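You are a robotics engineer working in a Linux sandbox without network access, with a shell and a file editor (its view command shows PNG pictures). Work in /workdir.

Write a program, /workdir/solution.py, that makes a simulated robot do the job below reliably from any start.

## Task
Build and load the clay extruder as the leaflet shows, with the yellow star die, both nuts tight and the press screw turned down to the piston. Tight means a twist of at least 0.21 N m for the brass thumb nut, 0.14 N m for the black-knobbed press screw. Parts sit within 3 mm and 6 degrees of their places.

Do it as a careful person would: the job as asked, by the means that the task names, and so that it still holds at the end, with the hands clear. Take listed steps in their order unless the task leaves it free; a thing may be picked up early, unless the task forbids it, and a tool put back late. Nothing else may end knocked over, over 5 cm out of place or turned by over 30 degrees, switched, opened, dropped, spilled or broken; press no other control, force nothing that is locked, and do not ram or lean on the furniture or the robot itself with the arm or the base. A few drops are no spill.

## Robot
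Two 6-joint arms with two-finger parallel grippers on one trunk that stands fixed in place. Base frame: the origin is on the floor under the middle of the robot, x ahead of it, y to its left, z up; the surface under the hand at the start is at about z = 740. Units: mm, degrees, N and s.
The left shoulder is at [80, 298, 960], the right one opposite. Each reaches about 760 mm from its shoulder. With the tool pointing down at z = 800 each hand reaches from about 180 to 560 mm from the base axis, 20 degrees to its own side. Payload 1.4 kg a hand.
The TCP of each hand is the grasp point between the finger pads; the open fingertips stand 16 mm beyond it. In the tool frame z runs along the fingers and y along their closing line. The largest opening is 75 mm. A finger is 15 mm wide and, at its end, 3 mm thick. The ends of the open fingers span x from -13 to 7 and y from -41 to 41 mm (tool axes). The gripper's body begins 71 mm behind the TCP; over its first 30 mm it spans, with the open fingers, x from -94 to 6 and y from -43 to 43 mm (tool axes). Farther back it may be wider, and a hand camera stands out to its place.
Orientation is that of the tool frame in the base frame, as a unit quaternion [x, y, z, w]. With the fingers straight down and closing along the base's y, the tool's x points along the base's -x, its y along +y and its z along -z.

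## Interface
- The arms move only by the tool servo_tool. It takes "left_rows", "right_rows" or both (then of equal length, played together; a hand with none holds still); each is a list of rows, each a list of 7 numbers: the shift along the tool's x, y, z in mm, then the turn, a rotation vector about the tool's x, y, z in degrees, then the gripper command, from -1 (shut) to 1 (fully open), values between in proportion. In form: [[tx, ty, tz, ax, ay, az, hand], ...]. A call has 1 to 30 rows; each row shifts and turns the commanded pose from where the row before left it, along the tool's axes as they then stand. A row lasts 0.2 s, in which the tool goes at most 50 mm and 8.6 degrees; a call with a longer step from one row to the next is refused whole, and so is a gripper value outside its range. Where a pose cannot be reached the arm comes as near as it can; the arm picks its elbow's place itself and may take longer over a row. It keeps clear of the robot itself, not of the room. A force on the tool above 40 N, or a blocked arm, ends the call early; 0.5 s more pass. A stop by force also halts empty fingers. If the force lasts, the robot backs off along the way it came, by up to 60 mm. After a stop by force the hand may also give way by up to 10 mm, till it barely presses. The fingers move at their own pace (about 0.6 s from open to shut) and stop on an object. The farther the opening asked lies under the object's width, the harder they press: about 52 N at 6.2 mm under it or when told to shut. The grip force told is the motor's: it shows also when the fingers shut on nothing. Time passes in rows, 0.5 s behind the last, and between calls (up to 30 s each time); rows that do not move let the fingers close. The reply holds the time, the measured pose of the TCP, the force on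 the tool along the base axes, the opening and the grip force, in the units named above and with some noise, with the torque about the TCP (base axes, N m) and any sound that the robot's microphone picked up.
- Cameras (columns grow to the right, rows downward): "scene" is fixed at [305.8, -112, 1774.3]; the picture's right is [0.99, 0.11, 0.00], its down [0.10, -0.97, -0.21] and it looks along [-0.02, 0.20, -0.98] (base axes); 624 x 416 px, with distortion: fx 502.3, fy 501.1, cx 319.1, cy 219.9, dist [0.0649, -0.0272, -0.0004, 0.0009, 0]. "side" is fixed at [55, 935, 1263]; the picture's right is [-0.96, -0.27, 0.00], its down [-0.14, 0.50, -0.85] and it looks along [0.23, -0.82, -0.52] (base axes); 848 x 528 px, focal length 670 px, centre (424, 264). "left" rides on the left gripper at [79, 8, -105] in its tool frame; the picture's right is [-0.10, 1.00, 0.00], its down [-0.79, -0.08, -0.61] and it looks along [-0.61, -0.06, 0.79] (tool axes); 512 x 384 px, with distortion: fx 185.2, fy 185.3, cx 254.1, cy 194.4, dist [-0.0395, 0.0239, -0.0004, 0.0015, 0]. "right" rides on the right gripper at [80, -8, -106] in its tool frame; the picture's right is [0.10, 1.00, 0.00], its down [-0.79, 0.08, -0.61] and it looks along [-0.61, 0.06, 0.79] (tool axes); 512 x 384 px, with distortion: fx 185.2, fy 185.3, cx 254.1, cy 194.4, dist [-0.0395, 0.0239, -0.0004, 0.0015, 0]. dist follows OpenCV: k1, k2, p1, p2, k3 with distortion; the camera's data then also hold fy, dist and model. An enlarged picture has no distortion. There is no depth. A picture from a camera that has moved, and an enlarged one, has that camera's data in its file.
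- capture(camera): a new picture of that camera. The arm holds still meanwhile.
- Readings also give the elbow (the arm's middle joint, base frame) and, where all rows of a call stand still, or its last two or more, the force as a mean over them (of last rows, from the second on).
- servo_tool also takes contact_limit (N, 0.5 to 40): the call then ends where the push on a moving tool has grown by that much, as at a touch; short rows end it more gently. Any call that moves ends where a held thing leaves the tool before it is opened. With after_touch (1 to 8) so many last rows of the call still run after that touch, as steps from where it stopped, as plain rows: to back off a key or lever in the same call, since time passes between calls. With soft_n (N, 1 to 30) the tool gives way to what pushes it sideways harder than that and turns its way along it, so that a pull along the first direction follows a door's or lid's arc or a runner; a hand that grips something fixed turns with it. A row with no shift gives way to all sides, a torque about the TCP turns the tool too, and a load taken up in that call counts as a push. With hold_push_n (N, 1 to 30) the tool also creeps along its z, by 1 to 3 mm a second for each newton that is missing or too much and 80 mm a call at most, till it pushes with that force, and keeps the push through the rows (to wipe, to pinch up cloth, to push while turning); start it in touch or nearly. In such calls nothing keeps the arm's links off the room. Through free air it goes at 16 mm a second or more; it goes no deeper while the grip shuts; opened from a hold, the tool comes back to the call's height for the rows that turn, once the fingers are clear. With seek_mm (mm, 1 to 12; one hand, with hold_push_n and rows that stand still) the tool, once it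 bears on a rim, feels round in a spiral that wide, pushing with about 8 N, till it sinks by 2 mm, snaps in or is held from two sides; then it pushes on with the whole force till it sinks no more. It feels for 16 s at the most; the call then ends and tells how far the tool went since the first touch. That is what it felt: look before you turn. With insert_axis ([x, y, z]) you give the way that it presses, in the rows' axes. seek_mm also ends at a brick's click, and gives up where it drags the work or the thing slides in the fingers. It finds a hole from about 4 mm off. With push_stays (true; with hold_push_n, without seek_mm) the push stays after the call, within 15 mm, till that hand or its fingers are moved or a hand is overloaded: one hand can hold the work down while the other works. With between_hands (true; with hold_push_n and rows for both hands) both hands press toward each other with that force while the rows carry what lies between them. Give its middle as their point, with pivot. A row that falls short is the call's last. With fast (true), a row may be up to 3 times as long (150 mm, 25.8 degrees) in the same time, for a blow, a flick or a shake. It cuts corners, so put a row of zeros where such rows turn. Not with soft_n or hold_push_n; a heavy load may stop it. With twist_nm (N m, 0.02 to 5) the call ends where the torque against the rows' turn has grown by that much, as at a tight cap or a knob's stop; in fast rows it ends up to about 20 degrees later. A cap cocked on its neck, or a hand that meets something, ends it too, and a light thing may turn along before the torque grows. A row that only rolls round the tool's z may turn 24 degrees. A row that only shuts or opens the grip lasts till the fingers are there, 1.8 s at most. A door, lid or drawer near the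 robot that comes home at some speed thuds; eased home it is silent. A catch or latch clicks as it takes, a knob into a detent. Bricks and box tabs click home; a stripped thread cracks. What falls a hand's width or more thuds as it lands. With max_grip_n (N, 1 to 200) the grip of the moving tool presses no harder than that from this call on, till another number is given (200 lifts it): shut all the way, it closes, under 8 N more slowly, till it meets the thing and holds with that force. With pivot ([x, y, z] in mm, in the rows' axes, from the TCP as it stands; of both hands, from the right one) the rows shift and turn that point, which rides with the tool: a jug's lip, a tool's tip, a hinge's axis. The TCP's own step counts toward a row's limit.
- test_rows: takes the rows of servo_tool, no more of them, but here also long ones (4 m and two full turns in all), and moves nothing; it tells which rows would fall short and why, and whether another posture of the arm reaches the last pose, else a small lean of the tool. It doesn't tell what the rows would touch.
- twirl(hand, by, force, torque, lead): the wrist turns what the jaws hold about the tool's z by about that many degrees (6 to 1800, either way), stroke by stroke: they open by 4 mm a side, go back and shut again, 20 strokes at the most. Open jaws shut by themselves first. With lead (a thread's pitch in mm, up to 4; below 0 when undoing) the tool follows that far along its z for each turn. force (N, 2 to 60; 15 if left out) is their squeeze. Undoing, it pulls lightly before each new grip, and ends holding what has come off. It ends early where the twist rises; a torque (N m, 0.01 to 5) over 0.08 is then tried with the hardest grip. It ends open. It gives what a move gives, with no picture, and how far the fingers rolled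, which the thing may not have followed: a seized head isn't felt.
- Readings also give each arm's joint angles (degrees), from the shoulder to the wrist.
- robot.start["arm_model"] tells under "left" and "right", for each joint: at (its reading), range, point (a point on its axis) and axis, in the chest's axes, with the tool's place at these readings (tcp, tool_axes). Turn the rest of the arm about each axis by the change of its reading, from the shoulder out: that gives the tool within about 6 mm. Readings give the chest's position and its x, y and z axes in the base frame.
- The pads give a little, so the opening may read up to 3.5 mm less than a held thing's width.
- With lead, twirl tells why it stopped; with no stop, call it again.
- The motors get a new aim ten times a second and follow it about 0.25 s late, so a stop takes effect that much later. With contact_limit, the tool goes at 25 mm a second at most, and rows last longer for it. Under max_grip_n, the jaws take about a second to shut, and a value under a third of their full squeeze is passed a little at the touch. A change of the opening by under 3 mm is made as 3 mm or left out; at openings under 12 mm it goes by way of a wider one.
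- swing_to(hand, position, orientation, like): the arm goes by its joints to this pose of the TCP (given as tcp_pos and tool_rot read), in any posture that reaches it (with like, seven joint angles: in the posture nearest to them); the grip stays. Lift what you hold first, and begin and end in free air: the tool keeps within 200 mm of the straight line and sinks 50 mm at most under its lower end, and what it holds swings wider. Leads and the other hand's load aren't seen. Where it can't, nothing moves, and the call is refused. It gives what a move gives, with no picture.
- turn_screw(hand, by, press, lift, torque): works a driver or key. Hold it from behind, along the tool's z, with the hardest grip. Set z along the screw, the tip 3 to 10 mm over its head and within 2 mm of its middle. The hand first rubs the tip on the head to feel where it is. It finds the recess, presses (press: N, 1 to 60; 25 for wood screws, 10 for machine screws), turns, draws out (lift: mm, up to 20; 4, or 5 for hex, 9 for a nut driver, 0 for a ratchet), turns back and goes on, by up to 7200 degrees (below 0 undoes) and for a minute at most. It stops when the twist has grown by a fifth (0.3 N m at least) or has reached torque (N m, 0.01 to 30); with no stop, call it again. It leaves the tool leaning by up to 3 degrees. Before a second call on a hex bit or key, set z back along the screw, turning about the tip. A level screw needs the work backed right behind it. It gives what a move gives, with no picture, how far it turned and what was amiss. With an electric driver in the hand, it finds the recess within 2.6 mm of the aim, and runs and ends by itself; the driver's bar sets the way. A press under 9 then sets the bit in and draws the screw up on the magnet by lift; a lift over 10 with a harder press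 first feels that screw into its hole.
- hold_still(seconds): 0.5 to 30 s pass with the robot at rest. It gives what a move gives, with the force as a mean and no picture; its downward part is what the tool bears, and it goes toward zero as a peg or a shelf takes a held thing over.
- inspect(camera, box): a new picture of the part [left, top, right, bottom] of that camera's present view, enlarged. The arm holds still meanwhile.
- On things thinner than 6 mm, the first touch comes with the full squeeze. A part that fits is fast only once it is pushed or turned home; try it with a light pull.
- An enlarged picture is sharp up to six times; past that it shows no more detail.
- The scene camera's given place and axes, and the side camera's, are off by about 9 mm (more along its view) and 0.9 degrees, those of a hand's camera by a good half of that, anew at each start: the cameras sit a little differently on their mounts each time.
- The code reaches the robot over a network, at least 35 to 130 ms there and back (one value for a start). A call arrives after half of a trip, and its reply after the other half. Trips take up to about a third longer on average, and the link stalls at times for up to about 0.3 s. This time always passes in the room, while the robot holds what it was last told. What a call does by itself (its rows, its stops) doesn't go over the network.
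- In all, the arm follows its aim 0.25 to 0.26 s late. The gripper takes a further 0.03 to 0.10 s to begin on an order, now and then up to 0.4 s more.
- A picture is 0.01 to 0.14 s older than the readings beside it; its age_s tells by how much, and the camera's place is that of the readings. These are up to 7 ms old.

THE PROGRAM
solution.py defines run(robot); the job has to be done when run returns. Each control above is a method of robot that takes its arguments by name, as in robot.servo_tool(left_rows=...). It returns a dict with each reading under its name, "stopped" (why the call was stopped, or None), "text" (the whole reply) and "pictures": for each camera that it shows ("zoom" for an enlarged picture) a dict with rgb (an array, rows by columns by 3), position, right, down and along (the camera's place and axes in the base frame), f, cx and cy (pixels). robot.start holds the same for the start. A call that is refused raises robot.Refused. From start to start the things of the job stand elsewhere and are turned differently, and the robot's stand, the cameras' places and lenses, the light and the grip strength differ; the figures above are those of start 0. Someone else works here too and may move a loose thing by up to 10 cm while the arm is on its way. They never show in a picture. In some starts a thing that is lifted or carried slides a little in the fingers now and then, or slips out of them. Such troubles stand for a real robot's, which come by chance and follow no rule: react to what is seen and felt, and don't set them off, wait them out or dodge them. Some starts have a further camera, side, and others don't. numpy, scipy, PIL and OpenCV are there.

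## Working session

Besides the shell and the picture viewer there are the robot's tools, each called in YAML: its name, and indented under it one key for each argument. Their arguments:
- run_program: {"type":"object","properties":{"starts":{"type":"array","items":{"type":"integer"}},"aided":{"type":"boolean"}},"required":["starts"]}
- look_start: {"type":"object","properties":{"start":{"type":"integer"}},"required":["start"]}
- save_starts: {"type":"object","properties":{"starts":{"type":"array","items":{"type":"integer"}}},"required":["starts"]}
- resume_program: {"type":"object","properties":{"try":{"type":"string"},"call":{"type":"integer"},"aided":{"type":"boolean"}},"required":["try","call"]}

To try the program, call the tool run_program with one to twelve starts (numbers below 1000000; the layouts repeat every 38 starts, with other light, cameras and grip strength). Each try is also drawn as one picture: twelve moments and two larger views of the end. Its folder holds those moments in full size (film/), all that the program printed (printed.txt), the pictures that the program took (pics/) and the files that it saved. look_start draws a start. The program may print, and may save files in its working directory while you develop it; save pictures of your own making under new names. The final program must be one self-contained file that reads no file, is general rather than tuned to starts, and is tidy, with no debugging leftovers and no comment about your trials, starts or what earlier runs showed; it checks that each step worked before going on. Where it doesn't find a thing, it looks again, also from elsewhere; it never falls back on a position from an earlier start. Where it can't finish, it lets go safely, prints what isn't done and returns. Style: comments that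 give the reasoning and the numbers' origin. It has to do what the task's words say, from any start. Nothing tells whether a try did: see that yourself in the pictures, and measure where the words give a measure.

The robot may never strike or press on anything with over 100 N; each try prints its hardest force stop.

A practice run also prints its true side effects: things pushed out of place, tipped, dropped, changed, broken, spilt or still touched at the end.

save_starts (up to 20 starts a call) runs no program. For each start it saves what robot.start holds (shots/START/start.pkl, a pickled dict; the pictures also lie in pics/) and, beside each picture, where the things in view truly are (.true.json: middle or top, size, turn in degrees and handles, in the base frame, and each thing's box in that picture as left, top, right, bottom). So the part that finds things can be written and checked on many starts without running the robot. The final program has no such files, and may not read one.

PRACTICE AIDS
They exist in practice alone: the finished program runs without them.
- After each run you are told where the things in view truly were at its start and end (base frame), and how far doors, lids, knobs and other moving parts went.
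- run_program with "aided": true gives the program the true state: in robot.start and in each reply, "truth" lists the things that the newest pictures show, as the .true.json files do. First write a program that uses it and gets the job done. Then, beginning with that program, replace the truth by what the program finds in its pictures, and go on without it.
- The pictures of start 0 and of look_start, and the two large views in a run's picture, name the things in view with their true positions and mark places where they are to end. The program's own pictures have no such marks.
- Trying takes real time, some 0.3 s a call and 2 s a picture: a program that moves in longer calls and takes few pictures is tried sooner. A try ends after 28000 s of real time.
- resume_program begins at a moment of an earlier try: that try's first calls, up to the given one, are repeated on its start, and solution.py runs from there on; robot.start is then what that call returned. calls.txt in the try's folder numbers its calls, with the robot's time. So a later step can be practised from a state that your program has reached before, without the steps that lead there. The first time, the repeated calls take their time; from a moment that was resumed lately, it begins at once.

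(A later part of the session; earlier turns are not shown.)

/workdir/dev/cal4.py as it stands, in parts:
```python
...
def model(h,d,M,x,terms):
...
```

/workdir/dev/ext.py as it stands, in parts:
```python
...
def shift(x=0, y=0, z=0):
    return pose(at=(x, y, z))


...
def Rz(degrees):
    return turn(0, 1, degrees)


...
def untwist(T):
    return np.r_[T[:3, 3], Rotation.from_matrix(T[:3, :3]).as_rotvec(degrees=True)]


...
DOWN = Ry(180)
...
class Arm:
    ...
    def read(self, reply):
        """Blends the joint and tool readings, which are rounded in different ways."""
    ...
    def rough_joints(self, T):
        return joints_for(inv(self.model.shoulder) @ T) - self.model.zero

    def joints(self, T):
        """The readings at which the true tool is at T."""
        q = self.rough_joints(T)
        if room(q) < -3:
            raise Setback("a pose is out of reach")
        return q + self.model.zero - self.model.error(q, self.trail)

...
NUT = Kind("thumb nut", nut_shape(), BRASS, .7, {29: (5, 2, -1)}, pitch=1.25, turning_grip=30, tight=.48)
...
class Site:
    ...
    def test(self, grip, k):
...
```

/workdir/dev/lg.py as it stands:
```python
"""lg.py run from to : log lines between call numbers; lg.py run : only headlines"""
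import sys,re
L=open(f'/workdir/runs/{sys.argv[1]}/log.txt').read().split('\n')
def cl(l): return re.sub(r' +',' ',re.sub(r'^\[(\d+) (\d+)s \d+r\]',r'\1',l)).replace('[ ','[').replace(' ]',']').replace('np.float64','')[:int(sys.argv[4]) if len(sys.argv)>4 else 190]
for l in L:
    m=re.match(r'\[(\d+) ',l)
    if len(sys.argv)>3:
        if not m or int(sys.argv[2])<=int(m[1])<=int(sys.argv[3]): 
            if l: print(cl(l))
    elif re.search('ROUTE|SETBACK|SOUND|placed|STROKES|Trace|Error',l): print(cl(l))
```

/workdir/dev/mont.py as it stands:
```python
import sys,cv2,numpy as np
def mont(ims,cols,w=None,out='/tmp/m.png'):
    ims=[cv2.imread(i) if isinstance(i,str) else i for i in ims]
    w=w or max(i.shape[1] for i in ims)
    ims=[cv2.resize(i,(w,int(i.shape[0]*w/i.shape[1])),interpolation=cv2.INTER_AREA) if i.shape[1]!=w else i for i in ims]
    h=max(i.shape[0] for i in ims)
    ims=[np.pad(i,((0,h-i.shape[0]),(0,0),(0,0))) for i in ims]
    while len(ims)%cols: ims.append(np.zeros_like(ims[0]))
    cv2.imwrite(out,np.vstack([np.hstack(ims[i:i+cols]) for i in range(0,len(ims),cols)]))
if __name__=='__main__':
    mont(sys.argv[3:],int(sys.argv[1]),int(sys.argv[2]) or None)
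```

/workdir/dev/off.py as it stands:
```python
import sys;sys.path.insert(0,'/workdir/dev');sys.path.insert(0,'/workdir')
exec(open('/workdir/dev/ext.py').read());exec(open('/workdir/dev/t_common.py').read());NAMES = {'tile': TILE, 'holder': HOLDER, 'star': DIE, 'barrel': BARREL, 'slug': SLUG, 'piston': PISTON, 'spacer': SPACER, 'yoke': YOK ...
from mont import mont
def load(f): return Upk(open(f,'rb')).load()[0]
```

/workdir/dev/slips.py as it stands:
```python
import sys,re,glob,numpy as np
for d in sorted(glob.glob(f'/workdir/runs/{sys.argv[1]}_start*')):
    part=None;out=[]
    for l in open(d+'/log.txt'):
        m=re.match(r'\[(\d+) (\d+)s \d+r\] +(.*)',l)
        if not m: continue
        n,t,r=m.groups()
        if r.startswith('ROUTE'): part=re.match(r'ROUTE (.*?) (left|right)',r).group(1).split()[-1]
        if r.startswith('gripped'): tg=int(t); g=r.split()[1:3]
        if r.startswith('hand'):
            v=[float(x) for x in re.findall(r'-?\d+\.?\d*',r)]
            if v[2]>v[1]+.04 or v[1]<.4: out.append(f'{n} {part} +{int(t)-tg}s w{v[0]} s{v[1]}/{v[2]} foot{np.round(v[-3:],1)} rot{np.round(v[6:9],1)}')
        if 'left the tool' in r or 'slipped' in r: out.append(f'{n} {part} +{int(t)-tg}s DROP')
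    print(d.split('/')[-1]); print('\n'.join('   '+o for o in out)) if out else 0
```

View /tmp/m.png

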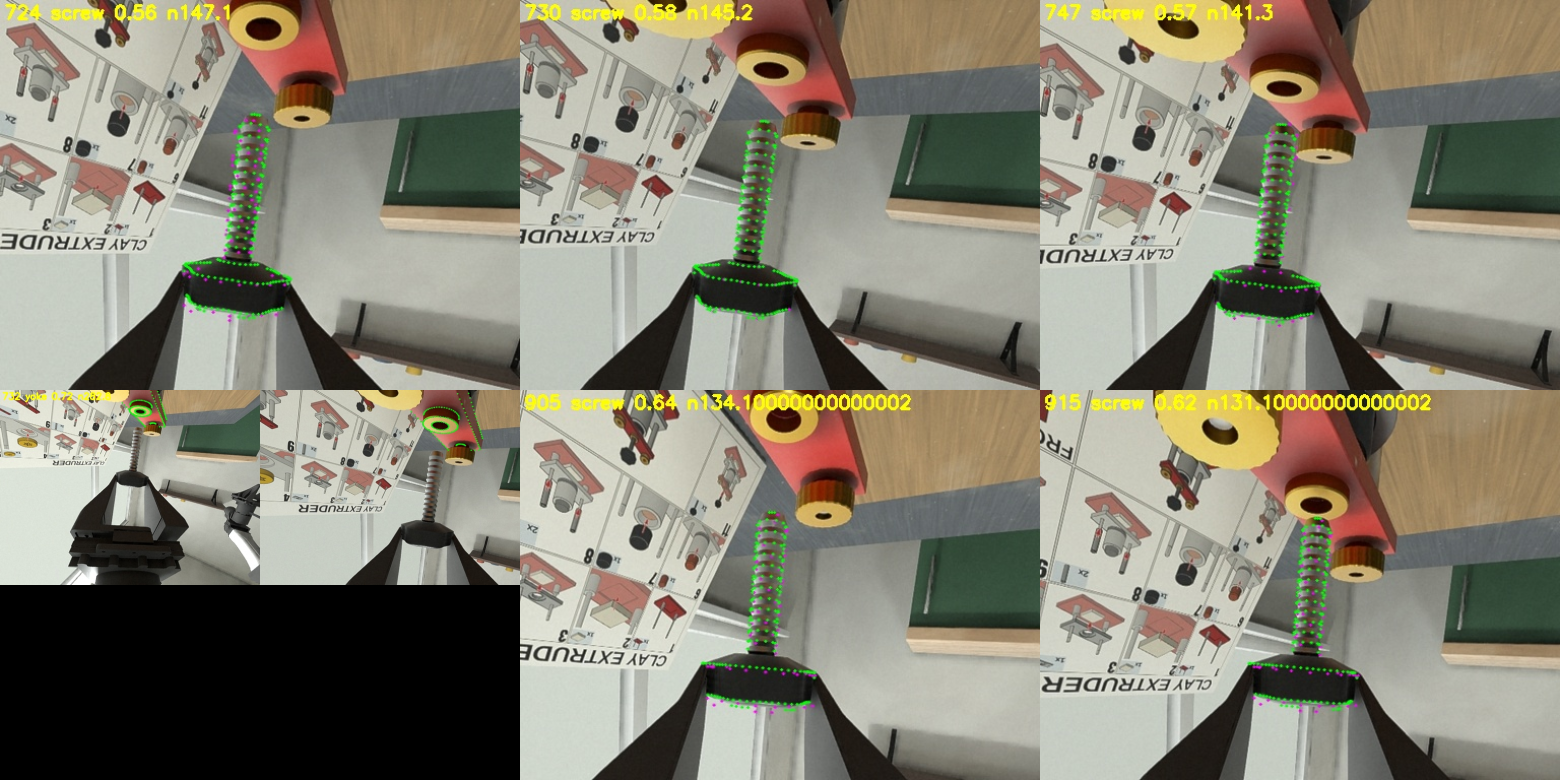

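```bash
cd /workdir && for s in 0 1 2 5 10 15 18; do echo "== $s"; python3 dev/lg.py 028_start$s 0 2000 170 | awk '/ROUTE press/{p=1} p&&/ROUTE|gripped| hand |press \[|pull|placed|STROKES/{print} /STROKES/{if(p)exit}' | sed -E 's/ turn .*//; s/ROUTE press screw//' | cut -c1-125 | ( [ $s = 1 ] && tail -9 || cat ); done; grep -h pull runs/028*/log.txt | tr -s ' ' | awk '{$1=$2=$3=$4="";print}' | tr '\n' ';'
```

```text
== 0
803  left 7.47 44 [-9.91 0. 66.79 0. -82.5 0.] [-8.47 3.1 205.35] True
809 gripped 44 42.4 [-0.15 -0.52 1.12 0.03 0.01 0.21]
814 hand 42.4 0.73 0.74 [0. 3.12 -1.15 17.86 -0.79 1.17] foot [-0.22 -1.74 -1.01]
820 hand 42.4 0.73 0.74 [-0. 3.15 -1.08 18.04 -0.79 1.27] foot [0. 0.07 0.06]
828 press [0. 0. -6.5] [0 0 0] foot [0.11 0.55 -5.83]
830 pull [0.38 0.39 137.16] -0.29
836 placed press screw 55.3 0.69 292.6 [-0.36 0.34 -0.52 0.03 1.31 -59.48]
837 STROKES left 0.28 [-1.31 0. 73.39 0. -7.5 0.] 30
== 1
869 hand 42.8 0.61 0.62 [0.88 1.37 -0.58 8.95 -0. 5.39] foot [0.93 0.09 -0.68]
888  right 5.14 44 [-8.66 0. 70.49 0. -60. 0.] [-3.29 -7.24 208.46] True
900 gripped 44 42.8 [-0.87 0.5 -0.54 -0.68 1.04 0.53]
905 hand 42.6 0.63 0.64 [0.69 -4.14 0.65 -21.84 -0.78 -12.44] foot [0.51 -0.64 0.75]
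915 hand 42.6 0.62 0.62 [0.65 -4.05 0.77 -21.12 -0.56 -11.85] foot [0.09 0.1 -0.08]
920 press [0. 0. -6.5] [0 0 0] foot [-1.83 -1.26 -5.01]
922 pull [-0.63 -2.09 137.97] 0.82
928 placed press screw 55.6 0.6 308.8 [-2.82 -2.28 -0.2 -0.05 0.91 65.68]
929 STROKES left 4.28 [-6.09 0. 73.29 0. -37.5 0.] 30
== 2
750  right 2.85 44 [-7.07 0. 72.56 0. -45. 0.] [-4.22 -6.22 210.71] True
763 gripped 44 42.8 [-0.82 -0.78 0.93 0.09 -0.11 0.08]
768 hand 42.8 0.53 0.53 [0.45 -0.26 -0.29 -1.07 -0.06 -0.44] foot [0.39 0.45 -0.25]
774 hand 42.8 0.53 0.53 [0.44 -0.35 -0.29 -1.64 -0.01 -0.88] foot [0.04 0.14 -0.04]
780 press [0. 0. -6.5] [0 0 0] foot [0.82 -1.47 -0.7]
781 press [-2.5 0. -1.] [-0.6 0. -2.5] foot [-0.01 0.24 -5.03]
783 pull [-0.17 0.18 137.97] 0.01
789 placed press screw 55.6 0.67 311.0 [-1.58 -0.6 -0.05 0.05 0.53 38.12]
790 STROKES left 2.82 [-3.83 0. 73.92 0. -22.5 0.] 30
== 5
788  right 12.96 11 [-9.66 0. 30.9 -0. -105. -0.] [-144.94 65.02 22.02] False
796 gripped 11 10.4 [-0.56 -0.64 0.25 0.05 -0.94 0.09]
801 hand 10.4 0.46 0.47 [-0.22 3.38 -0.38 23.38 0.52 -5.88] foot [-0.41 -0.56 -1.49]
808  left 1.9 44 [-6.09 0. 73.29 0. -37.5 0.] [-5.37 1.33 212.07] True
816 gripped 44 42.5 [-0.01 -0.79 0.15 -0.06 -0.09 0.15]
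821 hand 42.5 0.56 0.57 [0.05 -0.15 -0.54 -1.34 0.44 -2.91] foot [0.52 -0.73 -0.84]
829 hand 42.5 0.56 0.58 [-0.05 -0.08 -0.4 -0.82 0.62 -2.26] foot [0.08 -0.04 0.02]
834 press [0. 0. -6.5] [0 0 0] foot [-0.16 2.19 -5.42]
836 pull [0.81 2.05 137.58] 0.34
843 placed press screw 56.5 0.56 295.2 [-0.23 0.49 -0.72 0.49 0.4 -36.63]
844 STROKES left 4.05 [-7.93 0. 71.57 0. -52.5 0.] 30
== 10
688  right 13.91 44 [-10. 0. 62.49 -0. -90. -0.] [-5.62 -6.16 200.6] True
696 gripped 44 42.9 [0.4 0.15 0.54 -0.31 -0.1 0.06]
701 hand 42.9 0.69 0.69 [0.3 1.38 -0.14 11.19 -0.43 0.16] foot [0.22 -0.56 0.14]
706 hand 42.9 0.7 0.68 [0.29 1.36 -0.13 11.22 -0.44 0.16] foot [-0.01 -0.02 0.02]
710 press [0. 0. -6.5] [0 0 0] foot [4.04 -0.01 0.7]
711 press [-2.5 0. -1.] [-0.6 0. -2.5] foot [-2.89 -0.02 -4.61]
713 pull [-2.28 -1.71 138.37] 0.84
719 placed press screw 55.8 0.71 294.6 [-1.18 -0.71 -0.29 -0.14 0.41 6.87]
720 STROKES right 0.97 [-3.83 0. 73.92 0. -22.5 0.] 90
== 15
64  right 11.74 11 [9.66 0. 43.07 0. 75. 0.] [-119.97 -246.39 25.42] False
74 gripped 11 10.4 [0.16 -1.41 0.84 0.33 0.18 -0.16]
79 hand 10.4 0.49 0.5 [0.31 2.85 0.06 16.71 -0.27 -4.23] foot [0.08 -0.45 -0.62]
86 ROUTE white tile left 4.47 50 [-2.59 0. 21.3 0. -15. 0.] [-2.59 0. 31.3] True
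95 gripped 50 49.1 [0.54 -0.07 0.8 0.02 0.1 -0.16]
100 hand 49.1 0.3 0.32 [-0.35 0.19 -0.22 0.07 -0.87 -0.14] foot [-0.68 0.16 -0.17]
110 hand 49.1 0.52 0.53 [-0.33 0.23 -0.22 -0.1 -0.96 -0.08] foot [-0.02 0.11 0.01]
115 press [-4.5 0. -5.] [0 0 0] foot [-4.12 -0.3 0.23]
116 press [2.5 0. -1.] [0.6 0. -2.5] foot [-0.49 -0.3 0.5]
117 press [2.5 0. -1.] [1.1 0. -2.5] foot [1.07 0.24 -2.57]
124 placed white tile 52.0 0.65 151.2 [-0.15 0.57 0.03 0.03 0.11 0.14]
128 ROUTE die holder left 4.11 58 [-1. 0. 18.95 0. -30. 0.] [1.37 2.56 61.14] True
135 gripped 58 57.6 [-0.99 0.3 0.63 0.25 0.07 0.12]
140 hand 57.6 0.59 0.59 [-0.27 0.42 0.08 0.22 -0.26 0.37] foot [-0.35 0.4 0.12]
147 press [0. 0. -6.5] [0 0 0] foot [-0.59 -0.11 -5.72]
148 press [0. 0. -6.5] [0 0 0] foot [-0.43 -0.05 -3.89]
160 placed die holder 70.7 0.67 384.0 [0.66 0.48 -0.27 -0.45 -0.33 -179.91]
163 ROUTE yellow star die left 4.06 46 [-2.59 0. 23. 0. -15. 0.] [-2.87 -1.3 73.32] True
173 gripped 46 43.4 [0.96 1.06 0.22 -0.02 -0.04 -0.03]
178 hand 43.4 0.65 0.65 [1.33 0.54 -0.12 -0.18 0.08 0.07] foot [1.36 0.61 -0.13]
188 hand 43.4 0.68 0.68 [1.31 0.56 -0.11 -0.03 -0.16 0.01] foot [-0.12 -0.05 0.03]
193 press [-4.5 0. -5.] [0 0 0] foot [-2.46 -1.26 -2.12]
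194 press [2.5 0. -1.] [0.6 0. -2.5] foot [0.16 -0.69 -2.36]
195 press [2.5 0. -1.] [1.1 0. -2.5] foot [1.08 0.04 -2.67]
196 press [2.5 0. -1.] [1.6 0. -2.5] foot [1.12 -1.53 -2.29]
197 press [-3.12 0.83 -1.] [-1.67 0. -2.5] foot [-2.39 0.24 -2.46]
198 press [3.75 0.83 -1.] [1.37 0. -2.5] foot [0.78 0.42 -1.91]
199 press [3.75 0.83 -1.] [1.87 0. -2.5] foot [1.51 -0.15 -2.1]
200 press [3.75 0.83 -1.] [2.37 0. -2.5] foot [1.68 0.02 -2.32]
201 press [-4. -0.83 -1.] [-2.21 0. -2.5] foot [-3.8 -0.62 -2.44]
202 press [4. -0.83 -1.] [1.75 0. -2.5] foot [1.61 -0.07 -2.34]
203 press [4. -0.83 -1.] [2.25 0. -2.5] foot [1.77 -0.79 -2.07]
204 press [4. -0.83 -1.] [2.75 0. -2.5] foot [1.67 -0.23 -2.18]
205 press [-4. 1.67 -1.] [-2.3 0. -2.5] foot [-2.88 0.24 -1.98]
206 press [4. 1.67 -1.] [1.81 0. -2.5] foot [1.57 0.14 -2.56]
207 press [4. 1.67 -1.] [2.31 0. -2.5] foot [1.99 0.07 -2.06]
208 press [4. 1.67 -1.] [2.81 0. -2.5] foot [2.01 -0.08 -2.15]
209 press [-4. -1.67 -1.] [-2.3 0. -2.5] foot [-2.92 -1.35 -2.16]
210 press [4. -1.67 -1.] [1.81 0. -2.5] foot [0.98 -1.61 -2.5]
211 press [4. -1.67 -1.] [2.31 0. -2.5] foot [2.08 -2.04 -1.83]
212 press [4. -1.67 -1.] [2.81 0. -2.5] foot [1.98 -0.19 -2.19]
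213 press [-4. 0. -1.] [-2.3 0. -2.5] foot [-3.72 -0.42 -2.26]
219 placed yellow star die 49.3 0.64 160.4 [-0.31 1.68 0.15 -0.23 -0.08 -0.05]
222 ROUTE barrel left 0.43 55 [-3.83 0. 51.92 0. -22.5 0.] [-0.48 4.61 105.73] True
228 gripped 55 54.1 [-0.74 -1.29 0.47 0.23 -0.22 0.1]
233 hand 54.1 0.73 0.74 [-2.93 0.09 0.4 -0.05 -0.08 0.02] foot [-2.99 0.14 0.42]
243 hand 54.1 0.68 0.68 [-2.95 0.14 0.41 -0.06 0.04 0.03] foot [0.08 0.06 -0.01]
247 press [0. 0. -6.5] [0 0 0] foot [1.36 -1.16 -4.63]
253 placed barrel 68.2 0.69 364.0 [-0.72 0.86 -0.85 0.16 0.04 -60.17]
256 ROUTE clay slug left 3.69 38 [-2.59 0. 40.8 0. -15. 0.] [-0.71 2.3 132.83] True
262 gripped 38 37.2 [-1.05 0.07 0.31 -0.02 -0.12 -0.14]
267 hand 37.2 0.6 0.6 [-1.03 0.22 -0. -0.32 0.68 0.11] foot [-0.55 0.46 -0.09]
273 hand 37.2 0.59 0.59 [-1.02 0.24 -0.01 -0.26 0.82 0.09] foot [0.1 -0.03 -0.03]
279 press [0. 0. -6.5] [0 0 0] foot [-0.11 0.33 -7.06]
281 press [0. 0. -6.5] [0 0 0] foot [0.29 0.73 -3.44]
289 placed clay slug 51.2 0.63 75.6 [-1.27 0.48 -0.87 -0.61 -0.35 -29.72]
291 ROUTE piston left 3.64 38.6 [-2.59 0. 30.3 0. -15. 0.] [-0.92 1.29 132.98] True
300 gripped 38.6 37.6 [0.04 0.03 0.16 0.18 -0.15 -0.05]
305 hand 37.4 0.53 0.53 [-0.67 0.25 0.1 -0.12 0.05 0.04] foot [-0.65 0.32 0.1]
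312 hand 37.4 0.5 0.5 [-0.64 0.27 0.07 -0.14 0.14 0.05] foot [0.08 0.03 -0.04]
316 press [0. 0. -6.5] [0 0 0] foot [-0.1 -0.81 -4.11]
322 placed piston 50.3 0.6 152.4 [-1.46 1.33 -0.04 -0.27 0.06 -30.01]
323 ROUTE spacer left 1.27 15.6 [-2.59 0. 64.8 0. -15. 0.] [-1.15 58.35 118.48] True
332 gripped 15.6 14.3 [-0.82 -0.29 0.42 -0.02 -0.25 0.]
337 hand 14.3 0.72 0.73 [-0.83 0.39 0.21 0.15 0.39 -0.06] foot [-0.4 0.21 0.12]
343 press [0. 0. -6.5] [0 0 0] foot [-0.62 -0. -5.52]
344 press [0. 0. -6.5] [0 0 0] foot [-0.53 -0.77 -6.33]
354 placed spacer 28.2 0.61 174.0 [-0.18 -0.63 -0.23 -0.18 0.83 -29.94]
357 ROUTE spacer left 1.82 15.6 [-3.83 0. 64.92 0. -22.5 0.] [-1.16 -54. 118.66] True
363 gripped 15.6 15.1 [1.33 -0.5 0. 0.03 -0.09 0.14]
368 hand 15.0 0.68 0.68 [-2.13 0.22 0.53 0.1 0.47 -0.05] foot [-1.62 0.09 0.34]
373 press [0. 0. -6.5] [0 0 0] foot [-0.66 0.46 -1.84]
374 press [2.5 0. -1.] [0.6 0. -2.5] foot [1.55 -0.04 -6.44]
375 press [0. 0. -6.5] [0 0 0] foot [1.51 -0.97 -6.13]
378 press [0. 0. -6.5] [0 0 0] foot [2.38 -0.8 -1.4]
379 press [-1.5 0. -1.] [-0.6 0. -2.5] foot [2.63 -0.31 -3.19]
383 press [0. 0. -6.5] [0 0 0] foot [3.03 0.01 -3.62]
391 placed spacer 28.1 0.53 176.0 [1.13 -0.45 0.4 0.01 -0.58 -44.99]
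394 ROUTE yoke right 2.35 36 [-22.59 0. 18.8 0. -15. 0.] [0.47 -22.93 146.74] True
407 gripped 36 35.4 [-1.03 0.24 0.32 0.16 -0.05 -0.22]
412 hand 35.4 0.75 0.75 [1.01 -0.14 0.21 0.28 0.21 -0.09] foot [1.1 -0.23 0.28]
416 press [0. 0. -6.5] [0 0 0] foot [0.59 0.48 -6.46]
417 press [0. 0. -6.5] [0 0 0] foot [1.1 0.67 -0.5]
418 press [-1.5 0. -1.] [-0.6 0. -2.5] foot [-1.25 0.46 -4.54]
425 placed yoke 48.5 0.76 390.2 [-0.17 0.67 0.32 -0.72 -0.21 0.11]
426 ROUTE thumb nut right 10.44 29 [-9.91 0. 12.18 -0. -97.5 -0.] [-80.27 -213.36 23.96] False
434 gripped 29 26.9 [1.13 -0.75 0.65 0.12 0.35 0.16]
439 hand 26.9 0.44 0.44 [0.5 -0.24 1.96 -0.06 -0.13 -0.54] foot [0.48 -0.37 1.99]
446 ROUTE thumb nut right 3.05 29 [-7.93 0. 19.57 0. -52.5 0.] [-3.34 51.07 165.63] True
453 gripped 29 26.7 [-0.93 -0.08 0.84 -0.14 -0.2 -0.15]
458 hand 26.7 0.78 0.79 [2.39 -0.21 -0.53 -0.01 -0.62 0.02] foot [2.18 -0.2 -0.42]
464 press [0. 0. -6.5] [0 0 0] foot [0.14 0.3 -4.97]
466 pull [-0.13 0.29 146.13] -0.09
473 placed thumb nut 39.8 0.71 211.6 [0.31 0.4 0.35 -0.29 -0.1 34.58]
474 STROKES right 3.72 [-6.09 0. 21.29 0. -37.5 0.] 105
== 18
738  right 15.78 44 [-9.66 0. 62.9 -0. -105. -0.] [-121.39 85.07 30.62] False
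751 gripped 44 42.4 [-0.58 0.18 -0.22 0.05 -0.06 0.02]
755 hand 42.4 0.59 0.6 [1.11 3.62 1.84 23.03 0.16 -5.28] foot [0.96 0.81 1.09]
762  left 1.15 44 [-5. 0. 73.75 0. -30. 0.] [-6.52 2.4 211.53] True
771 gripped 44 42.6 [-0.09 -0.25 0.95 -0.12 0.02 0.07]
776 hand 42.6 0.6 0.58 [-0.18 3.27 -0.02 16.01 0.29 25.91] foot [1.05 -0.55 -0.74]
781 hand 42.6 0.61 0.58 [-0.26 3.29 0.09 16.06 0.3 26.] foot [-0.06 0.01 0.1]
785 press [0. 0. -6.5] [0 0 0] foot [2.67 0.82 0.25]
786 press [-2.5 0. -1.] [-0.6 0. -2.5] foot [-2.01 1.42 -1.35]
787 press [3.12 0.83 -1.] [0.62 0. -2.5] foot [-0.99 1.29 -5.82]
789 pull [-0.52 1.55 137.18] 0.19
796 placed press screw 55.6 0.59 289.4 [-0.77 0.4 -0.05 -0.1 0.63 -55.45]
797 STROKES left 0.43 [-2.59 0. 73.8 0. -15. 0.] 45
    [ -5.17 -0.94 147.69] 0.69;    [ -0.2 -0.72 145.73] 0.44;    [ 0.38 0.39 137.16] -0.29;    [ 0.45 0.08 145.15] 0.64;    [ 0.53 0.49 146.19] 0.4;    [ -2.34 -0.93 138.47] 6.44;    [ -2.47 -1.12 139.35] 9.38;    [ -1.98 -4.07 139.27] 10.48;    [ -2.83 -3.23 139.73] 10.99;    [ -0.63 -2.09 137.97] 0.82;    [ -0.24 0.29 145.39] 0.47;    [ -0.18 -0.06 146.29] -0.01;    [ -2.28 -1.71 138.37] 0.84;    [ -0.27 -0.68 146.49] 0.56;    [ 1.34 -1.3 146.35] -0.33;    [ -0.13 0.29 146.13] -0.09;    [ -0.09 -0.1 147.16] -0.45;    [ -0.34 0.08 137.19] 0.56;    [ 2.04 -0.07 145.31] -0.41;    [ -0.63 -1.41 147.86] 0.56;    [ 1.28 0.73 145.62] 0.12;    [ 2.63 -1.12 147.68] 0.2;    [ -0.52 1.55 137.18] 0.19;    [ -0.41 0.16 145.56] 0.4;    [ -2.71 0.55 146.09] 0.44;    [ -0.17 0.18 137.97] 0.01;    [ 0.69 2.14 144.93] 0.51;    [ 1.52 2.67 145.11] 0.68;    [ 0.81 2.05 137.58] 0.34;    [ -0.22 -0.65 145.92] 0.16;    [ 1.25 -0.09 147.14] 0.09;Exception ignored on flushing sys.stdout:
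BrokenPipeError: [Errno 32] Broken pipe
Traceback (most recent call last):
  File "/workdir/dev/lg.py", line 9, in <module>
    if l: print(cl(l))
          ~~~~~^^^^^^^
BrokenPipeError: [Errno 32] Broken pipe
```

```bash
cd /workdir && ls runs/028_start7/ck_* runs/028_start16/ck_* runs/028_start14/ck_* | tr '\n' ' '; cat > /tmp/a.py <<'E'
exec(open('/workdir/dev/off.py').read())
import pickle
st=pickle.load(open('/workdir/shots/7/start.pkl','rb'))
for j in st['arm_model']['left']['joints'] if 'joints' in st['arm_model']['left'] else []: print(j['range'], end=' ')
print()
job=load('/workdir/runs/028_start7/ck_397.pkl')
arm=job.arms[0]
for y,first,g in ((57,45,-22.5),):
  grip=[T for T in NUT.grips if abs(untwist(T@DOWN)[4]-g)<.1][0]
  for z in (0,20,35):
    print(z,arm.joints(shift(0,y,146+z)@Rz(first)@grip), arm.model.zero)
job=load('/workdir/runs/028_start16/ck_558.pkl'); arm=job.arms[0]
grip=[T for T in NUT.grips if abs(untwist(T@DOWN)[4]+30)<.1][0]
for z in (-6,0,19,35):
  for yaw in (45,-15,-75): print(z,yaw,arm.rough_joints(shift(1,-58,146+z)@Rz(yaw)@grip))
E
python3 /tmp/a.py; grep -c "" runs/028_start7/calls.txt
```

```text
runs/028_start14/ck_101.pkl runs/028_start14/ck_158.pkl runs/028_start14/ck_197.pkl runs/028_start14/ck_254.pkl runs/028_start14/ck_307.pkl runs/028_start14/ck_337.pkl runs/028_start14/ck_375.pkl runs/028_start14/ck_407.pkl runs/028_start14/ck_457.pkl runs/028_start14/ck_586.pkl runs/028_start14/ck_611.pkl runs/028_start14/ck_63.pkl runs/028_start14/ck_733.pkl runs/028_start14/ck_766.pkl runs/028_start16/ck_101.pkl runs/028_start16/ck_140.pkl runs/028_start16/ck_178.pkl runs/028_start16/ck_220.pkl runs/028_start16/ck_254.pkl runs/028_start16/ck_289.pkl runs/028_start16/ck_333.pkl runs/028_start16/ck_371.pkl runs/028_start16/ck_408.pkl runs/028_start16/ck_531.pkl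 runs/028_start16/ck_553.pkl runs/028_start16/ck_63.pkl runs/028_start7/ck_106.pkl runs/028_start7/ck_149.pkl runs/028_start7/ck_193.pkl runs/028_start7/ck_231.pkl runs/028_start7/ck_265.pkl runs/028_start7/ck_298.pkl runs/028_start7/ck_331.pkl runs/028_start7/ck_365.pkl runs/028_start7/ck_397.pkl runs/028_start7/ck_547.pkl runs/028_start7/ck_580.pkl runs/028_start7/ck_63.pkl runs/028_start7/ck_713.pkl runs/028_start7/ck_754.pkl 
0 [-23.21  49.28 -43.54 -17.49  20.7   68.49] [-0.12  0.1   0.31  2.71 -0.5  -1.79]
20 [-23.18  50.94 -51.18 -11.52  20.7   68.46] [-0.12  0.1   0.31  2.71 -0.5  -1.79]
35 [-23.16  53.51 -59.53  -5.75  20.7   68.44] [-0.12  0.1   0.31  2.71 -0.5  -1.79]
770Traceback (most recent call last):
  File "/tmp/a.py", line 12, in <module>
    job=load('/workdir/runs/028_start16/ck_558.pkl'); arm=job.arms[0]
  File "<string>", line 4, in load
FileNotFoundError: [Errno 2] No such file or directory: '/workdir/runs/028_start16/ck_558.pkl'
```

```bash
cd /workdir
cat dev/tsv.py dev/sv.py dev/tcl.py dev/tplan.py dev/ed.py; ls /tmp/found* ; ls runs/024_start1 shots/1 shots/1/pics 2>/dev/null | head -30
```

```text
exec(open('/workdir/dev/sv.py').read())
ims=[]; res={}
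_fp=Survey.find_part
def fp(self,*a):
    f=_fp(self,*a)
    if f: SC[f.pose.tobytes()]=f.score
    return f
Survey.find_part=fp; SC={}
for s in map(int,sys.argv[1:]) if sys.argv[1:] else sorted(SURV):
    d=survey_data(s); t=time.process_time(); stand=Thing(STAND); S=Survey(d['views'],d['camera'],stand)
    cl=S.find_clutter(); n0=len(S.spots)
    for c in cl+[Thing(Shape(BLOCK))]: S.claim(c)
    S.claim(stand,20); n1=len(S.spots); out=[]
    found=S.find_parts([st.kind for st in STEPS],[stand,Thing(Shape(BLOCK))])
    for p in found:
        k=p.kind; sc=SC[p.place.tobytes()]
        kk,c,tr=min([x for x in d['parts'] if x[0] is k],key=lambda x:norm(x[1]-p.middle))
        e=p.middle-c; tl=lean(p.place); dt=min(abs(tl-tr['tilt']),abs(180-tl-tr['tilt']) if k.two_ended or tr['tilt']>60 else 999)
        res.setdefault(k.name,[]).append(sc)
        if norm(e)>4 or dt>5 or sc<.45: out.append(f"{k.name} {sc:.2f} e{e.round()} tilt {tl:.0f}/{tr['tilt']}")
    print(s,n0,n1,len(S.spots),f'{time.process_time()-t:.1f}s clutter',len(cl),'parts',len(found),' | '.join(out),flush=True)
    pickle.dump(([(p.kind.name,p.place) for p in found],[(c.shape.solids[0].low,c.shape.solids[0].high,c.place) for c in cl]),open(f'/tmp/found{s}.pkl','wb'))
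    im=np.clip(S.image[...,::-1],0,255).astype(np.uint8).copy(); eye=d['camera'][:3,3]
    def px(P): P=eye+(P-eye)*((eye[2]-8)/(eye[2]-P[:,2]))[:,None]; return ((P[:,:2]-S.LOW)/S.STEP)[:,::-1].round().astype(int)
    for p in found+cl:
        for u in px(apply(p.place,p.shape.skin if len(p.shape.skin) else p.shape.corners)): cv2.circle(im,tuple(u),0 if p in found else 1 if len(p.shape.skin) else 4,(0,255,0),-1)
    for u in px(np.array(S.spots).reshape(-1,3)): cv2.circle(im,tuple(u),4,(255,0,255),-1)
    cv2.imwrite(f'/tmp/sv{s}.png',im)
print({k:(round(float(min(v)),2),round(float(np.median(v)),2)) for k,v in res.items()})
exec(open('/workdir/dev/off.py').read())
import glob
def mkview(t): 
    png,f,c=t; return View(dict(rgb=cv2.imdecode(png,1),f=f,cx=c[0]+.5,cy=c[1]+.5))
SURV={int(f.split('start')[1].split('/')[0]):f for f in sorted(glob.glob('/workdir/runs/0*/survey.pkl'))}
def survey_data(s):
    d=pickle.load(open(SURV[s],'rb')); d['views']=[mkview(v) for v in d['views']]
    S=np.mean([t['centre'] for t in d['truth'] if 'spacer' in t['name']],0)-(55,195,37)
    d['S']=S; d['parts']=[(k,np.array(t['centre'])-S,t) for t in d['truth'] for n,k in NAMES.items() if n in t['name']]
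    return d
def close_data(s):
    out=[]
    for c in pickle.load(open(SURV[s].replace('survey','close'),'rb')):
        out.append((c['name'],c['middle'],Sight([mkview(c['views'][0])],c['camera'],c['doubt'],[Thing(finger_shape(round(c['width'])),c['tool'])])))
    return out
exec(open('/workdir/dev/sv.py').read())
want=sys.argv[1]; ims=[]; keep=[]; SC={}; FS={}
for s in map(int,sys.argv[2:]) if sys.argv[2:] else (1,3,6,7,10,11,13,14,15,16,18,19):
    d=survey_data(s); out=[]; parts=[Part(next(k for k in NAMES.values() if k.name==n),P) for n,P in pickle.load(open(f'/tmp/found{s}.pkl','rb'))[0]]
    for name,mid,sight in close_data(s):
        if want!='all' and want not in name: continue
        k=next(k for k in NAMES.values() if k.name==name); st=Thing(STAND)
        kk,c,tr=min([x for x in d['parts'] if x[0] is k],key=lambda x:norm(x[1]-mid)); t=time.process_time()
        p0=min([p for p in parts if p.kind is k],key=lambda p:norm(p.middle-c)); sight.hiders+= [st,Thing(Shape(BLOCK)),GROUND]+[p for p in parts if p is not p0]
        f=locate(sight,k,apply(p0.place,k.head),k.lies_like(p0.place),st,False,tries=600); t=time.process_time()-t
        g=locate(sight,k,apply(p0.place,k.head)+(20,25,0),k.lies_like(p0.place),st,False,tries=600)
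        if norm(g.pose[:3,3]-f.pose[:3,3])>8: FS.setdefault(k.name,[]).append(round(float(g.score),2))
        p=Part(k,f.pose); e=p.middle-c; tl=lean(p.place); SC.setdefault(k.name,[]).append(round(float(f.score),2))
        if want!='all' or norm(e)>2.5 or abs(tl-tr['tilt'])>2 or f.score<.42:
            out.append(f"{k.name} {f.score:.2f} e{e.round(1)} tilt {tl:.0f}/{tr['tilt']} {t:.1f}s")
            fn=f'/tmp/cl{len(ims)}.png'; cv2.imwrite(fn,overlay(sight,k.shape,f.pose,None,f'{s} {f.score:.2f}')); ims.append(fn)
        keep.append((s,name,f.pose))
    print(s,' | '.join(out),flush=True)
for k in SC: print(k,sorted(SC[k])[:5],'false',sorted(FS.get(k,[]))[-5:])
pickle.dump(keep,open(f'/tmp/keep_{want}.pkl','wb')); os.system('python3 /workdir/dev/mont.py 5 400 '+' '.join(ims))
exec(open('/workdir/dev/sv.py').read())
print({k.name:len(k.grips) for k in NAMES.values()})
tmpl=sorted(glob.glob('/workdir/runs/024_start1/ck_*.pkl'))[-1]
def mkjob(s):
    job=load(tmpl); d=survey_data(s); parts,cl=pickle.load(open(f'/tmp/found{s}.pkl','rb')); job.base=d['base']; job.clutter=[]
    for arm in job.arms:
        arm.model.given_shoulder=job.base@SHOULDERS[arm.name]; arm.model.values=arm.model.USUAL.copy(); arm.model.update()
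    job.loose=[Part(next(k for k in NAMES.values() if k.name==n),P) for n,P in parts]
    job.fixtures=[Thing(Shape(BLOCK)),Thing(PLATFORM,job.base)]+[Thing(Shape(Box(*(h-l)[:2]/2,l[2],h[2],*(h+l)[:2]/2)) if h[0]!=23 else DIE.shape,P) for l,h,P in cl]
    return job
if __name__=='__main__':
  for s in map(int,sys.argv[1:]) if sys.argv[1:] else sorted(SURV):
    job=mkjob(s); out=[]
    for part in job.loose:
        if job.hemmed_in(part):
            way=job.route(part,LAST_STEP[part.kind],True); out.append(f'HEMMED {part.kind.name} {way and round(way[0].cost)}')
            if way: part.place=way[0].end@inv(part.kind.grips[way[0].grip])
    for step in STEPS:
        part=[p for p in job.loose if p.kind is step.kind][0]; k=part.kind
        for n in range(4):
            t=time.process_time()
            try: leg,direct=job.route(part,step) or (_ for _ in ()).throw(Setback()); place=None if direct else leg.end@inv(k.grips[leg.grip])
            except Setback as e: out.append(f'{k.name} FAIL {time.process_time()-t:.0f}s'); break
            t=time.process_time()-t; g=untwist(k.grips[leg.grip]@DOWN)
            if place is not None or n or leg.cost>10 or t>2: out.append(f"{k.name.split()[-1]} {leg.arm.name[0]} c{leg.cost:.0f} w{k.widths[leg.grip]:.0f} t{-g[4]:.0f}"+('' if place is None else f' ->{place[:2,3].round()} l{lean(place):.0f}')+f' {t:.0f}s')
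            if place is None: break
            part.place=place
        job.loose.remove(part); part.place=step.spot@shift(z=step.seat); job.built.append(part)
    print(s,(-job.base[:2,3]).round(),' | '.join(out),flush=True)
def sub(f,a,b,n=1):
    s=open(f).read(); assert a in s,(f,a); open(f,'w').write(s.replace(a,b,n))
def between(f,a,b,new):
    s=open(f).read(); i=s.index(a); j=s.index(b,i) if b else len(s); open(f,'w').write(s[:i]+new+s[j:])
/tmp/found0.pkl
/tmp/found1.pkl
/tmp/found10.pkl
/tmp/found11.pkl
/tmp/found13.pkl
/tmp/found14.pkl
/tmp/found15.pkl
/tmp/found16.pkl
/tmp/found18.pkl
/tmp/found19.pkl
/tmp/found2.pkl
/tmp/found3.pkl
/tmp/found4.pkl
/tmp/found5.pkl
/tmp/found6.pkl
/tmp/found7.pkl
runs/024_start1:
calls.txt
ck_49.pkl
ck_86.pkl
close.pkl
film
film.png
log.txt
pics
printed.txt
solution.py
survey.pkl

shots/1:
pics
start.pkl

shots/1/pics:
000_left.json
000_left.png
000_left.true.json
000_right.json
000_right.png
000_right.true.json
000_scene.json
000_scene.png
000_scene.true.json
000_side.json
000_side.png
000_side.true.json
```

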